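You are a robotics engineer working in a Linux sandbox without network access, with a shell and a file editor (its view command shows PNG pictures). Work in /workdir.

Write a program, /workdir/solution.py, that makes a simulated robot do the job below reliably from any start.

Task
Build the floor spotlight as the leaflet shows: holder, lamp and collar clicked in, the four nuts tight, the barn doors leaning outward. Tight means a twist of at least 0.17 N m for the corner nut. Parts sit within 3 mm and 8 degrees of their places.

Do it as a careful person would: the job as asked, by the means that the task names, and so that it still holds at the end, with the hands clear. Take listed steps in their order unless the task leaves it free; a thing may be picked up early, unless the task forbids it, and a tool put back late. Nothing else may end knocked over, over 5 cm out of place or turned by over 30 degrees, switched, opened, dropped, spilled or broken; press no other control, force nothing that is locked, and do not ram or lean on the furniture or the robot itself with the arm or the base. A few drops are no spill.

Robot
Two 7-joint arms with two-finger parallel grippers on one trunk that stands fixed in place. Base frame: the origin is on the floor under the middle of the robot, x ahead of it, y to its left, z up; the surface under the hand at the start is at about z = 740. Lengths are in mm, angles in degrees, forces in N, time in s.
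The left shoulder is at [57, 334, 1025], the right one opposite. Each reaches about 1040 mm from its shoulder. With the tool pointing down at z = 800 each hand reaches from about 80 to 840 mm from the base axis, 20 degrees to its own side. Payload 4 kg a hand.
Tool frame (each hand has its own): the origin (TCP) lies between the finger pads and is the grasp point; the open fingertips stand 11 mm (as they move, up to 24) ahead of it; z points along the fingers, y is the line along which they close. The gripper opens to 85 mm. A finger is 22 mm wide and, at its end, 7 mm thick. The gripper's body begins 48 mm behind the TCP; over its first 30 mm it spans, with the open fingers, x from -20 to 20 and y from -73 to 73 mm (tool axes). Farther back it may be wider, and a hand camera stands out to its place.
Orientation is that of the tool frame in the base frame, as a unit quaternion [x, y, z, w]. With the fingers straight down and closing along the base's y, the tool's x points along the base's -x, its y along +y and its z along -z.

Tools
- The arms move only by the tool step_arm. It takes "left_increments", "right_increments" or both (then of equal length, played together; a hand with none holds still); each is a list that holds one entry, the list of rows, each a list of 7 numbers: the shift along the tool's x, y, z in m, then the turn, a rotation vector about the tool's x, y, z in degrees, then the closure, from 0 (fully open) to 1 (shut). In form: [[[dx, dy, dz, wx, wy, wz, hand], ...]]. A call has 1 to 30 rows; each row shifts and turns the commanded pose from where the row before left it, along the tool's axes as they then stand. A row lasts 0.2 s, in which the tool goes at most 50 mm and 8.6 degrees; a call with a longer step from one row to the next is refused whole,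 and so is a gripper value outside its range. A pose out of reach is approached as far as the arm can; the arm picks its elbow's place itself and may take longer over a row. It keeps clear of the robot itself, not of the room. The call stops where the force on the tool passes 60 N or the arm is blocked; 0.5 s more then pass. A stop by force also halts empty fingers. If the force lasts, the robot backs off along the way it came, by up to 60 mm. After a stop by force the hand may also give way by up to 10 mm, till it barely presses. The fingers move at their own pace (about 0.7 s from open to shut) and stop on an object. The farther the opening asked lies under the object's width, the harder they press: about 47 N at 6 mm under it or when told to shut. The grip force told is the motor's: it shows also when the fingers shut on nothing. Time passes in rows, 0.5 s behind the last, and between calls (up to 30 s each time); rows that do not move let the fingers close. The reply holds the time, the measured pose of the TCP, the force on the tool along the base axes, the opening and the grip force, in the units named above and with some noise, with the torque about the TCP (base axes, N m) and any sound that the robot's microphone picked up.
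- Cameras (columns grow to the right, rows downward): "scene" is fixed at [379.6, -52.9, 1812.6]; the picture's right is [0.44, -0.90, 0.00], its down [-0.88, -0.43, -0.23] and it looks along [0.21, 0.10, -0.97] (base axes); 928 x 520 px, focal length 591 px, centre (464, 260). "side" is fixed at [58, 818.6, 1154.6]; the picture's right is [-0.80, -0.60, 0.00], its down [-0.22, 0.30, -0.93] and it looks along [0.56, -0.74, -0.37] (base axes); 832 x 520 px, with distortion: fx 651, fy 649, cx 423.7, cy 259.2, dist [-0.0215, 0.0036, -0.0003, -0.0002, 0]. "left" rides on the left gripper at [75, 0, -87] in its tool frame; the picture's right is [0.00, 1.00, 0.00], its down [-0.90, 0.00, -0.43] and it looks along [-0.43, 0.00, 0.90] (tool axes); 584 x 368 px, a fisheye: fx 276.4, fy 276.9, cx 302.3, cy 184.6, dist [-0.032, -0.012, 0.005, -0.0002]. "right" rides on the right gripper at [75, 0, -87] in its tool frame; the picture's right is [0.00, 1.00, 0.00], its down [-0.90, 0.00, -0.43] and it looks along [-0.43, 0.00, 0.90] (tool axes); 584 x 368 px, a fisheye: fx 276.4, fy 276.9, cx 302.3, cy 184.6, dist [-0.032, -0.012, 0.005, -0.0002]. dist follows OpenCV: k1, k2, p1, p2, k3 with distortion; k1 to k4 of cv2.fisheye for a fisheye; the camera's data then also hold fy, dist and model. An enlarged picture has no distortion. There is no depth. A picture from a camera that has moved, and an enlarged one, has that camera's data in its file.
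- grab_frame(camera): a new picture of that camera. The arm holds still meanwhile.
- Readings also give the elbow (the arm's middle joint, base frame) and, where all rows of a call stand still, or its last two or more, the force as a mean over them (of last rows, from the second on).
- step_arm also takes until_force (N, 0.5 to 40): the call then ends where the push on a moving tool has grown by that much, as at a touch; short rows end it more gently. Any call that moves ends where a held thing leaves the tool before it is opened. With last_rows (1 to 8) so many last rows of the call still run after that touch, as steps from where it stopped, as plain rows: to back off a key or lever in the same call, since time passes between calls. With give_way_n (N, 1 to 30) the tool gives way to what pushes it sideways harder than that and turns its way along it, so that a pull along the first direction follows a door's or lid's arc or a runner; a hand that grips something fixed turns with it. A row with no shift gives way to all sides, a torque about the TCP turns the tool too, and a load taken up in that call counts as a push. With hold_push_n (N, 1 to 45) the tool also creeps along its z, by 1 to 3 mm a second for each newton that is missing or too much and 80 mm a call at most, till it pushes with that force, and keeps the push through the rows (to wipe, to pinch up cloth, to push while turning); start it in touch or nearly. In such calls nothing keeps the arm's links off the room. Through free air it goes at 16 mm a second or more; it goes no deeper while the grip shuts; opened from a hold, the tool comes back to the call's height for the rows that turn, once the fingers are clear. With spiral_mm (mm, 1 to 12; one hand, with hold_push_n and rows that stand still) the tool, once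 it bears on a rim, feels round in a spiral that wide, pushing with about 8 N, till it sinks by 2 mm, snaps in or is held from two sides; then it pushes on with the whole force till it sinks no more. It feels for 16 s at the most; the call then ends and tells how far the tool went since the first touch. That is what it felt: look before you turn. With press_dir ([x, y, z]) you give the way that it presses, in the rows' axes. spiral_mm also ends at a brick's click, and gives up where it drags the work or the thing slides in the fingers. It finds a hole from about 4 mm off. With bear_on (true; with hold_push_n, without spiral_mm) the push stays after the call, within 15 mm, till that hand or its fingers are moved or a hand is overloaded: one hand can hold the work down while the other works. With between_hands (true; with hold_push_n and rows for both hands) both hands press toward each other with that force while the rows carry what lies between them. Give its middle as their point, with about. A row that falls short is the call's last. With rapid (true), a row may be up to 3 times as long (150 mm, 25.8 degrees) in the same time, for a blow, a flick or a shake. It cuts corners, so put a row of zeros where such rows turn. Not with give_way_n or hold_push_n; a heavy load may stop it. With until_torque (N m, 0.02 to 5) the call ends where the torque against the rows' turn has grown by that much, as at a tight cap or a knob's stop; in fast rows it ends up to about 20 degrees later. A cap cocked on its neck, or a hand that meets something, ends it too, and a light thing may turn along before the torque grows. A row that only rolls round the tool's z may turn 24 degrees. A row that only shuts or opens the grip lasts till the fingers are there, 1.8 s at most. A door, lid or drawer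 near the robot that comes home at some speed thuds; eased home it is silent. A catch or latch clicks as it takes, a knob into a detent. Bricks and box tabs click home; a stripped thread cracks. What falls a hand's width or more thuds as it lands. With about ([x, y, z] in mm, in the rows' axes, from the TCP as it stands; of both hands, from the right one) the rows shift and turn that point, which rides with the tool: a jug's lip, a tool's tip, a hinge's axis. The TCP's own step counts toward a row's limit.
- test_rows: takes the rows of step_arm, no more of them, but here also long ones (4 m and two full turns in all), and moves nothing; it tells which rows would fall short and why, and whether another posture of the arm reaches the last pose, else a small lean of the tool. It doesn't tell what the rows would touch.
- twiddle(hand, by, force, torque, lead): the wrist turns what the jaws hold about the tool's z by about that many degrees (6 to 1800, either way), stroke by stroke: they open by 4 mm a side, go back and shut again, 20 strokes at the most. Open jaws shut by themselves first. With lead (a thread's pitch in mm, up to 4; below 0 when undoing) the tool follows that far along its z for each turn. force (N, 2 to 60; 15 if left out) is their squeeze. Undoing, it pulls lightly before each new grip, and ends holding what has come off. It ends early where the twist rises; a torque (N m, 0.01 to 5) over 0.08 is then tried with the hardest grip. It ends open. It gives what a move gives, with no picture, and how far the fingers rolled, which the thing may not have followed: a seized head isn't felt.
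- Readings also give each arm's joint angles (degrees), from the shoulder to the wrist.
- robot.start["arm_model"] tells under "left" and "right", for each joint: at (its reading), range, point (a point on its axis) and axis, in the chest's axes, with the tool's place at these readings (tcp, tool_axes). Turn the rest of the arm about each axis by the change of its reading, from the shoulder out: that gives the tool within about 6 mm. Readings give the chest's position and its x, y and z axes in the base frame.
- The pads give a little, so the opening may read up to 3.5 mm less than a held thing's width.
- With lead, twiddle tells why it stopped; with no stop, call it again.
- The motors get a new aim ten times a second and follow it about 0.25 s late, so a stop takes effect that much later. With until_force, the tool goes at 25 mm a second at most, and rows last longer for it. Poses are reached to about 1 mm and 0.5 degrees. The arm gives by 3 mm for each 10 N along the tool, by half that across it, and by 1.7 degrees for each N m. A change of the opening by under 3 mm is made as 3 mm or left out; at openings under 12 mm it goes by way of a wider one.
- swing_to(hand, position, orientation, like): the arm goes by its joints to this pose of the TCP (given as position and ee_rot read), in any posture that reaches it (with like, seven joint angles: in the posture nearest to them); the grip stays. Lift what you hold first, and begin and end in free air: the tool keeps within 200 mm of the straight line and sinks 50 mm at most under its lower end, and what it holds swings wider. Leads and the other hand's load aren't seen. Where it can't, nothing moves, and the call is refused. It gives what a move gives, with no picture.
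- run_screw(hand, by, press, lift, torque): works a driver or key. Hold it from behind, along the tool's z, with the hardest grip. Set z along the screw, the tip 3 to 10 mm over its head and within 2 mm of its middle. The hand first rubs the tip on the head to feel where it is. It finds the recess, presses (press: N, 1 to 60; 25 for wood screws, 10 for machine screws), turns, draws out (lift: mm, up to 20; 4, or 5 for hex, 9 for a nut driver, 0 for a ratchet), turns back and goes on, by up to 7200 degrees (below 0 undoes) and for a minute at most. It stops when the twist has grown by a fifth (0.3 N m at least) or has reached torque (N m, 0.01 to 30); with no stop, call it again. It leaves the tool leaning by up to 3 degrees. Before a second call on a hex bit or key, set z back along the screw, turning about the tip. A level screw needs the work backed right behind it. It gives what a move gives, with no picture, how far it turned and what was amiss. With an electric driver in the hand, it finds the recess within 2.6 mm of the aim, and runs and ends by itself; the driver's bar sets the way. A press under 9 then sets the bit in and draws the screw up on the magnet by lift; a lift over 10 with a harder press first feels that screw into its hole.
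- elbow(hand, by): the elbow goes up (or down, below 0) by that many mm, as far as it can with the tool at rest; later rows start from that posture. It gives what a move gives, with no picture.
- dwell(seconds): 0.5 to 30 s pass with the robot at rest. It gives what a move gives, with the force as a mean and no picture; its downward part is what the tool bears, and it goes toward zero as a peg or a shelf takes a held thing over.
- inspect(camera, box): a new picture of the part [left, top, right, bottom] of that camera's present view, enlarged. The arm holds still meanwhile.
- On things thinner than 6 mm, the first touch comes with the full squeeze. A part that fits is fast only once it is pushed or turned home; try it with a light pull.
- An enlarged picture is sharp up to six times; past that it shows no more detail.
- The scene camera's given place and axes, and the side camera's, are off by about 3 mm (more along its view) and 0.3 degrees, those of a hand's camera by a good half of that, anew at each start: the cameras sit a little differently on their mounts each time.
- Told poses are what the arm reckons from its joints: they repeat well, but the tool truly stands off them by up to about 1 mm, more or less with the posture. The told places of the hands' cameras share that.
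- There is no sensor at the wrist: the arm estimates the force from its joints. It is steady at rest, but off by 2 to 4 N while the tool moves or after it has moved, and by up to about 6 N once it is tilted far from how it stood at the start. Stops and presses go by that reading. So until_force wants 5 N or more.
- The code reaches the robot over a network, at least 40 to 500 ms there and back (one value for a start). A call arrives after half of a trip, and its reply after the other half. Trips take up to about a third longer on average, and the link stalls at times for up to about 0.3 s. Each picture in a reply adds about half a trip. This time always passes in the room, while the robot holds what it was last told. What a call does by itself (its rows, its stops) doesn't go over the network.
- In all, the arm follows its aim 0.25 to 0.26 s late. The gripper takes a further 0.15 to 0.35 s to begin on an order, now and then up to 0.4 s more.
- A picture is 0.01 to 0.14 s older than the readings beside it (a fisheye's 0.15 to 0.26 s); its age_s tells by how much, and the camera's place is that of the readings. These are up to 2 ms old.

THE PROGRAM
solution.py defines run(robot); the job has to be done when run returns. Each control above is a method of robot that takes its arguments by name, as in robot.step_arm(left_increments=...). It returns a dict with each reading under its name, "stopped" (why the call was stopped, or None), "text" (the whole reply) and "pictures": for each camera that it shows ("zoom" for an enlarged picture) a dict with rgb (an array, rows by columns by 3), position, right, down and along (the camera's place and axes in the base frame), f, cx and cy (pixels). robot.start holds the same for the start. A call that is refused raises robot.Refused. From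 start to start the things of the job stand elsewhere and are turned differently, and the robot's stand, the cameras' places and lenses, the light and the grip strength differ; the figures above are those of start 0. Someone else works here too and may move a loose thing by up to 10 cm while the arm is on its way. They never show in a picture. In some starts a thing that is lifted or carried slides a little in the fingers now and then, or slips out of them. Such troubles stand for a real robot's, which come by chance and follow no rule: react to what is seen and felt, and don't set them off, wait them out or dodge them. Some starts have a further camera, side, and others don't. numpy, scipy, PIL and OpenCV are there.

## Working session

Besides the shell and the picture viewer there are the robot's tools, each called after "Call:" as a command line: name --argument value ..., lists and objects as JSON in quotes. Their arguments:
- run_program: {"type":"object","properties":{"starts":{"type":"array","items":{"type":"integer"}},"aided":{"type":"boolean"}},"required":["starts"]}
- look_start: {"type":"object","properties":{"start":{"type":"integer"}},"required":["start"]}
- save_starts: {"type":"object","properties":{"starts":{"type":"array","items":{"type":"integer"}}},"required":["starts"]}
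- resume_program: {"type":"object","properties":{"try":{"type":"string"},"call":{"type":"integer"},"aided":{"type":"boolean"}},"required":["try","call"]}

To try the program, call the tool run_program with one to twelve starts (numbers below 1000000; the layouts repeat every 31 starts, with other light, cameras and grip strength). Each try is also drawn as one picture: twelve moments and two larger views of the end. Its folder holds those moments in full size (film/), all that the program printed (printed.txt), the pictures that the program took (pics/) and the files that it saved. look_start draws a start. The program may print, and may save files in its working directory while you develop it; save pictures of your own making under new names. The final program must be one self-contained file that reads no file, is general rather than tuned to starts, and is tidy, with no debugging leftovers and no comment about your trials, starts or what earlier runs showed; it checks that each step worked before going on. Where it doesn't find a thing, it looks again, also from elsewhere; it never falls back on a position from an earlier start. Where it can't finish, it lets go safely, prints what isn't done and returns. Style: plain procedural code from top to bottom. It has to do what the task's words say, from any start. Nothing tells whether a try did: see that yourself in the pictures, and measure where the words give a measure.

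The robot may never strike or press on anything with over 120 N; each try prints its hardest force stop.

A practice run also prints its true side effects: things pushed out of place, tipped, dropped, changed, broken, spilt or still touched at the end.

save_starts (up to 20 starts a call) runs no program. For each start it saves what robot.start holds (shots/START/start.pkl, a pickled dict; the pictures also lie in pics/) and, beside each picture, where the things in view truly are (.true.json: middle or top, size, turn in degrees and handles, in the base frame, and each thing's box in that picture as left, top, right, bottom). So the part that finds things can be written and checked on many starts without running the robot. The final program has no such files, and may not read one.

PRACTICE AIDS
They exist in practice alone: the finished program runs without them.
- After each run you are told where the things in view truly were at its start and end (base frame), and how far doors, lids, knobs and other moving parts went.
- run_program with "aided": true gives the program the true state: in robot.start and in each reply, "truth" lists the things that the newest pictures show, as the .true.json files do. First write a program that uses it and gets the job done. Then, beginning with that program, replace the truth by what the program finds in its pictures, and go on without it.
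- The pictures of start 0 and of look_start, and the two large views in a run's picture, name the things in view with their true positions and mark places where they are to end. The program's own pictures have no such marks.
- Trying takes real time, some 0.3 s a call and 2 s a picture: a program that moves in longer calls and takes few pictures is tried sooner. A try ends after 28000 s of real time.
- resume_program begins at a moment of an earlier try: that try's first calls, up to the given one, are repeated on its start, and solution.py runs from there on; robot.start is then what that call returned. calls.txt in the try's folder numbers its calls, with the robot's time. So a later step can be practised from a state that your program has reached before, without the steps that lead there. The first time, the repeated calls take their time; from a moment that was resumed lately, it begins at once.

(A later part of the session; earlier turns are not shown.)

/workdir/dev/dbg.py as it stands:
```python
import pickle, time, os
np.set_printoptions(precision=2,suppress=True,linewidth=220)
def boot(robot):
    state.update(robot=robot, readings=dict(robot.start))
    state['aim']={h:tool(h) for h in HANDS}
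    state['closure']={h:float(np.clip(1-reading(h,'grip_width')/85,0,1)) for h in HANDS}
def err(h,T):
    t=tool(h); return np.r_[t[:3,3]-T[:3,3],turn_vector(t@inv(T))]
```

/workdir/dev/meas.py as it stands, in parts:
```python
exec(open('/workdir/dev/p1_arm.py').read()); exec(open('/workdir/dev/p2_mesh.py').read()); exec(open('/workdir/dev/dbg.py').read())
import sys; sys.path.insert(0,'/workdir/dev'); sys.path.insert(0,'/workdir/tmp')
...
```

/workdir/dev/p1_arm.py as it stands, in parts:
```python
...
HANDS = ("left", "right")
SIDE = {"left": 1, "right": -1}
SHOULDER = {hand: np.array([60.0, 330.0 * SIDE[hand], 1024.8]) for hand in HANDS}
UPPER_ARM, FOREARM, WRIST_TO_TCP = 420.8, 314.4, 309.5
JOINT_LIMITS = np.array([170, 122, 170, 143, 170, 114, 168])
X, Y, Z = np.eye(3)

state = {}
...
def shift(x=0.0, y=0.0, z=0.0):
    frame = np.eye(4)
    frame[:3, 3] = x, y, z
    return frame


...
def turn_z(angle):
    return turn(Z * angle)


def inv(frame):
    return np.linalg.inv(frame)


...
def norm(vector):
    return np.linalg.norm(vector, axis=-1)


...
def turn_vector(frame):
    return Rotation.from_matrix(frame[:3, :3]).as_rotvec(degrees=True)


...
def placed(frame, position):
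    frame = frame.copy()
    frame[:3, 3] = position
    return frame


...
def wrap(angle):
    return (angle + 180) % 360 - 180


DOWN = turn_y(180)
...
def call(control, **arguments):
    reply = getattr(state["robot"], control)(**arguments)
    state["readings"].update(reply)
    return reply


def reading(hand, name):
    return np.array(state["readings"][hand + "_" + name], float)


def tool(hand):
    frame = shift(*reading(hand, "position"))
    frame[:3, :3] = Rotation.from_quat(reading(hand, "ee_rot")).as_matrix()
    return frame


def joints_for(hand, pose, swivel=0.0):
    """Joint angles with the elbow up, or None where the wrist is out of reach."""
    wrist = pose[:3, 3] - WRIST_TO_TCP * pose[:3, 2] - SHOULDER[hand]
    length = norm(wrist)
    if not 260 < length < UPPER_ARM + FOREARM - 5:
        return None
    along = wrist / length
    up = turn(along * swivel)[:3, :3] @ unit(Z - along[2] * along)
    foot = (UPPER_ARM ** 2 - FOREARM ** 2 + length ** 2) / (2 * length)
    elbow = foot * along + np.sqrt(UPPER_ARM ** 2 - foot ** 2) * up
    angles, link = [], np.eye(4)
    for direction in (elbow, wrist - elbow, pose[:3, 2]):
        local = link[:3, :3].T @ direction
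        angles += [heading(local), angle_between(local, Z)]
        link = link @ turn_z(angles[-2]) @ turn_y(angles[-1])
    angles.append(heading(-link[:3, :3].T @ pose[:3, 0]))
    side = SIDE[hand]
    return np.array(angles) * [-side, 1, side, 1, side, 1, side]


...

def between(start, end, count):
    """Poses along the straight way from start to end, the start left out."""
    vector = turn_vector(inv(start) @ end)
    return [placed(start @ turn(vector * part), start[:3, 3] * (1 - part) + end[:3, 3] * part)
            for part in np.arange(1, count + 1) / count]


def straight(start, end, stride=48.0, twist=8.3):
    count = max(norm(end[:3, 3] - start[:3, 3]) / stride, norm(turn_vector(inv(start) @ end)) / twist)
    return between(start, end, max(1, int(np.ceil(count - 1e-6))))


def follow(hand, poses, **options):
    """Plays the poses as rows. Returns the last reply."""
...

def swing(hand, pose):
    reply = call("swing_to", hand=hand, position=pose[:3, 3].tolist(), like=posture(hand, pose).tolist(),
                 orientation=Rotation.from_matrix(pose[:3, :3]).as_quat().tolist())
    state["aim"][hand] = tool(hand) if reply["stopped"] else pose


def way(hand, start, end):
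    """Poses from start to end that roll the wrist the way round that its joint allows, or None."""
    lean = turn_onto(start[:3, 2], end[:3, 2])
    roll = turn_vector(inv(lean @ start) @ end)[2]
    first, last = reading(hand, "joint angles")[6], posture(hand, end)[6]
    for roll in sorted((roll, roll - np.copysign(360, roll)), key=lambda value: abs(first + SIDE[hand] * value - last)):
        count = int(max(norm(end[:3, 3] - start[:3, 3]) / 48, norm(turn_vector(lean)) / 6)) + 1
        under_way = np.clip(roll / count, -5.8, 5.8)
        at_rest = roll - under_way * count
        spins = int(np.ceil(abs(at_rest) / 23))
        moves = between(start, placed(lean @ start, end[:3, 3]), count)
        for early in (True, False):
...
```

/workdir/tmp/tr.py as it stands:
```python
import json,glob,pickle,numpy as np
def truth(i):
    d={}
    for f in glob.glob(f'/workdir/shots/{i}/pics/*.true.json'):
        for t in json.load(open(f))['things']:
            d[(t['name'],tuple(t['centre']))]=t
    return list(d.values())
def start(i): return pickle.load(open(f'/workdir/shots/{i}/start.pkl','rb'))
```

```bash
cd /workdir && cp dev/p1_arm.py dev/old_p1_arm.py && python3 - <<'E'
s=open('dev/p1_arm.py').read()
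a=s.index('def joints_for'); b=s.index('def between')
s=s[:a]+'''def joints_for(hand, poses):
    """Swing and lift of the shoulder, bend of the elbow, and roll, pitch and spin of the wrist,
    with the elbow straight up. A wrist out of reach gives a bend of 0."""
    wrist = poses[..., :3, 3] - WRIST_TO_TCP * poses[..., :3, 2] - state["shoulder"][hand]
    length = norm(wrist)
    swing = np.arctan2(wrist[..., 1], wrist[..., 0])
    bend = np.arccos(np.clip((length ** 2 - UPPER_ARM ** 2 - FOREARM ** 2) / (2 * UPPER_ARM * FOREARM), -1, 1))
    lift = np.arccos(wrist[..., 2] / length) - np.arctan2(FOREARM * np.sin(bend), UPPER_ARM + FOREARM * np.cos(bend))
    local = np.swapaxes(links("ZY", swing, lift + bend), -1, -2) @ poses[..., :3, :3]
    roll = (np.arctan2(local[..., 1, 2], local[..., 0, 2]) + np.pi / 2) % np.pi - np.pi / 2
    pitch = np.arctan2(local[..., 0, 2] * np.cos(roll) + local[..., 1, 2] * np.sin(roll), local[..., 2, 2])
    rest = np.swapaxes(links("ZY", roll, pitch), -1, -2) @ local
    return np.degrees(np.stack([swing, lift, bend, roll, pitch, np.arctan2(-rest[..., 1, 0], -rest[..., 0, 0])], -1))


def links(axes, *angles):
    angles = np.stack(angles, -1)
    return Rotation.from_euler(axes, angles.reshape(-1, len(axes))).as_matrix().reshape(*angles.shape[:-1], 3, 3)


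def pose_for(hand, joints):
    swing, lift, bend, roll, pitch, spin = np.radians(joints)
    upper, fore, pose = links("ZY", swing, lift), links("ZY", swing, lift + bend), np.eye(4)
    pose[:3, :3] = fore @ links("ZYZ", roll, pitch, spin + np.pi)
    return placed(pose, state["shoulder"][hand] + UPPER_ARM * upper[:, 2] + FOREARM * fore[:, 2] + WRIST_TO_TCP * pose[:3, 2])


def strain(hand, poses):
    """How awkward the poses are for the arm: 0 when easy, infinite when out of reach."""
    swing, lift, bend, _, pitch, spin = np.moveaxis(joints_for(hand, poses), -1, 0)
    margins = np.stack([(bend - 12) / 20, (135 - bend) / 20, (113 - np.abs(pitch)) / 10, (145 - np.abs(spin)) / 50,
                        (lift - 3) / 15, (swing * SIDE[hand] + 70) / 20])
    return np.where((margins > 0).all(0), (np.clip(1 - margins, 0, None) ** 2).sum(0), np.inf)


'''+s[b:]
s=s[:s.index('def swing(')]+'''def swing(hand, pose):
    like = np.insert(joints_for(hand, pose), 2, 0) * [-SIDE[hand], 1, 1, 1, SIDE[hand], 1, SIDE[hand]]
    reply = call("swing_to", hand=hand, position=pose[:3, 3].tolist(), like=like.tolist(),
                 orientation=Rotation.from_matrix(pose[:3, :3]).as_quat().tolist())
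    state["aim"][hand] = tool(hand) if reply["stopped"] else pose


def arc(hand, start, end):
    """Poses from start to end along which the joints turn evenly, the wrist's spin unwinding as it must."""
    first, last = joints_for(hand, start), joints_for(hand, end)
    actual = reading(hand, "joint angles")[6] * SIDE[hand]
    first[5] = actual + wrap(first[5] - actual) if abs(first[5]) > 145 else first[5]
    fine = [pose_for(hand, joints) for joints in np.linspace(first, last, 25)]
    lengths = np.cumsum([0] + [rows_between(a, b) for a, b in zip(fine, fine[1:])])
    parts = np.interp(np.linspace(0, lengths[-1], int(lengths[-1]) + 2), lengths, np.linspace(0, 1, 25))
    return [pose_for(hand, first + (last - first) * part) for part in parts[1:-1]] + [end]
'''
s=s.replace('''def straight(start, end, stride=48.0, twist=8.3):
    count = max(norm(end[:3, 3] - start[:3, 3]) / stride, norm(turn_vector(inv(start) @ end)) / twist)
    return between(start, end, max(1, int(np.ceil(count - 1e-6))))''','''def rows_between(start, end, stride=46.0):
    return max(norm(end[:3, 3] - start[:3, 3]) / stride, norm(turn_vector(inv(start) @ end)) / 8)


def straight(start, end, stride=46.0):
    return between(start, end, int(rows_between(start, end, stride)) + 1)''').replace("stride=48.0","stride=46.0")
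s=s.replace('''SHOULDER = {hand: np.array([60.0, 330.0 * SIDE[hand], 1024.8]) for hand in HANDS}\n''','').replace('JOINT_LIMITS = np.array([170, 122, 170, 143, 170, 114, 168])\n','')
open('dev/p1_arm.py','w').write(s)
d=open('dev/dbg.py').read().replace("    state['aim']","    state['shoulder']={h:np.array(robot.start['chest position'])+(60,330*SIDE[h],0) for h in HANDS}\n    state['aim']",1)
open('dev/dbg.py','w').write(d)
E
cat > tmp/t1.py <<'E'
exec(open('dev/p1_arm.py').read()); exec(open('dev/dbg.py').read())
import sys; sys.path.insert(0,'tmp')
from tr import *
class R: pass
for i in range(0,31,3):
    r=R(); r.start=start(i); boot(r); print(i,r.start['chest position'],r.start['chest axes'][0])
    for h in HANDS:
        q=joints_for(h,tool(h)); P=shift(197,SIDE[h]*706,960)@turn_z(180+SIDE[h]*70)@DOWN
        print('  ',q,reading(h,'joint angles'),np.abs(pose_for(h,q)-tool(h)).max().round(6),joints_for(h,P),len(arc(h,tool(h),P)))
E
python3 tmp/t1.py
```

```text
0 [0.1, 0.1, 1024.8] [1.0, 0.0002, 0.0]
   [ -9.53  15.97  85.56  -0.12  78.45 170.15] [-35.3  36.8 -81.   83.9  36.2  89.4 135.9] 0.0 [ 69.99  17.61 102.22   0.    60.17  -0.01] 32
   [  24.81   13.69   86.47    0.11   79.79 -155.2 ] [ -7.   18.7 -44.1  85.3  13.   81.2 142.4] 0.0 [-70.    17.63 102.19   0.    60.18   0.  ] 32
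3 [0.2, -0.0, 1024.7] [1.0, 0.0, 0.0]
   [  26.6    -0.22   97.24    0.1    83.19 -153.29] [ -23.7   -0.3    3.2   97.4    0.1   83.1 -153. ] 0.0 [ 70.01  17.61 102.2    0.    60.19   0.01] 14
   [  50.82   25.55   70.78   -0.09   83.6  -129.06] [ 53.1  25.5   4.2  70.9  -1.8  83.6 130.8] 0.0 [-70.01  17.61 102.2    0.    60.19  -0.01] 32
6 [-0.0, 0.0, 1024.7] [1.0, 0.0, 0.0]
   [ -9.44  17.45  92.28   0.    70.27 170.45] [-34.9  36.1 -74.7  90.8  35.2  80.4 136.8] 0.0 [ 69.98  17.62 102.18   0.    60.2   -0.02] 32
   [  18.25   23.58   78.19    0.     78.23 -161.75] [ -7.2  29.3 -42.4  77.2  19.5  80.9 145.5] 0.0 [-69.98  17.62 102.18   0.    60.2    0.02] 32
9 [-0.0, 0.1, 1024.8] [1.0, 0.0, 0.0]
   [  19.53   16.63   79.74    0.11   83.59 -160.6 ] [   6.8   18.3   37.9   80.7  -11.1   84.7 -149.3] 0.0 [ 69.98  17.61 102.21   0.    60.17  -0.02] 14
   [  46.9    22.71   83.8     0.     73.49 -132.88] [ 46.4  22.7  -0.6  83.8   0.2  73.4 132.9] 0.0 [-69.99  17.64 102.18   0.    60.18   0.01] 32
12 [0.1, -0.1, 1024.8] [1.0, 0.0005, 0.0]
   [   9.81   18.21   92.02    0.12   69.75 -170.35] [  35.3   29.4   70.    93.5  -28.2   77.2 -141.2] 0.0 [ 70.    17.63 102.19   0.    60.18  -0.  ] 14
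   [  32.31   21.97   80.83    0.     77.2  -147.81] [ 16.8  23.9 -23.4  80.2   9.4  77.9 139.6] 0.0 [-69.99  17.61 102.22   0.    60.17   0.01] 32
15 [0.0, 0.1, 1024.9] [1.0, 0.0005, 0.0]
   [-10.75  18.46  90.81  -0.1   70.6  169.17] [-22.   25.8 -48.8  89.5  19.9  73.7 150.3] 0.0 [ 69.98  17.62 102.22   0.    60.16  -0.02] 32
   [  15.69   21.3    81.31   -0.03   77.28 -164.31] [-19.   32.3 -59.3  79.9  27.6  83.  140.4] 0.0 [-69.99  17.64 102.19   0.    60.17   0.01] 32
18 [0.2, -0.1, 1024.7] [1.0, -0.0001, 0.0]
   [-25.95  14.61  82.72   0.    82.67 154.16] [  5.3  16.9 -28.4  82.    8.1  83.2 146.4] 0.0 [ 70.01  17.62 102.18   0.    60.2    0.01] 32
   [  23.19   11.91   86.35    0.     81.74 -156.81] [ -7.3  15.9 -40.5  85.3  10.3  82.6 146.6] 0.0 [-70.    17.6  102.21   0.    60.19  -0.  ] 32
21 [-0.1, 0.0, 1024.8] [1.0, 0.0004, 0.0]
   [-23.14  28.33  73.22  -0.06  78.31 156.99] [  2.9  32.9 -36.3  72.1  19.   80.8 142.4] 0.0 [ 69.97  17.63 102.19   0.    60.18  -0.03] 32
   [   3.76   10.55   83.83   -0.01   85.51 -176.36] [-44.6  25.  -74.4  82.3  24.   90.5 151.9] 0.0 [-69.97  17.63 102.19   0.    60.18   0.03] 32
24 [-0.1, 0.2, 1024.8] [1.0, 0.0001, 0.0]
   [-28.95  17.43  76.32   0.    86.25 151.05] [  9.4  19.9 -28.9  75.6   9.4  86.9 142.7] 0.0 [ 69.96  17.61 102.22   0.    60.17  -0.04] 32
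   [ -2.82  21.23  83.64  -0.11  75.02 177.09] [  37.1   31.1   66.    85.1  -28.4   82.1 -150.1] 0.0 [-69.98  17.65 102.16   0.    60.19   0.02] 14
27 [-0.1, -0.1, 1024.8] [1.0, 0.0002, 0.0]
   [  15.08   13.97   91.14    0.11   74.86 -164.84] [   9.1   14.7   31.7   92.    -7.8   75.4 -156.1] 0.0 [ 69.97  17.64 102.17   0.    60.19  -0.03] 14
   [  47.83   22.68   78.59    0.     78.73 -132.17] [ 47.8  22.6   0.2  78.7  -0.1  78.7 132.4] 0.0 [-69.96  17.62 102.21   0.    60.18   0.04] 32
30 [-0.1, 0.2, 1024.7] [1.0, -0.0001, 0.0]
   [  23.21   29.37   73.4     0.     77.23 -156.79] [   1.9   33.6   45.3   74.6  -23.5   81.2 -137.9] 0.0 [ 69.96  17.6  102.21   0.    60.19  -0.04] 14
   [  43.19   17.47   86.15    0.     76.37 -136.93] [ 39.   17.8  -5.5  85.9   1.7  76.4 135.4] 0.0 [-69.98  17.64 102.15   0.    60.21   0.02] 32
```

```bash
cd /workdir && cat > dev/e5.py <<'E'
def run(robot):
    boot(robot)
    for h in HANDS:
        P=shift(197,SIDE[h]*706,960)@turn_z(180+SIDE[h]*70)@DOWN
        r=follow(h,arc(h,tool(h),P)); print(r['stopped'],err(h,P),reading(h,'joint angles'),r['time'])
    r=call('grab_frame',camera='scene'); tr=r['truth']; c=r['pictures']['scene']
    pickle.dump(tr,open('truth.pkl','wb'))
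    H,W=c['rgb'].shape[:2]
    for i in range(3):
        for j in range(3):
            call('inspect',camera='scene',box=[W*j/3,H*i/3,W*(j+1)/3,H*(i+1)/3])
    for t in tr:
        if t['name'] in ('barn door leaf','lens mount','lamp capsule') and t['tilt'] not in (0,114,90):
            d=np.array(t['centre'])-c['position']; u=c['cx']+c['f']*(d@c['right'])/(d@c['along']); v=c['cy']+c['f']*(d@c['down'])/(d@c['along'])
            u=np.clip(u,78,W-78); v=np.clip(v,44,H-44)
            call('inspect',camera='scene',box=[float(x) for x in (u-77.3,v-43.3,u+77.3,v+43.3)]); print(t)
E
cat dev/p1_arm.py dev/dbg.py dev/e5.py > solution.py
```

```text
(no output)
```

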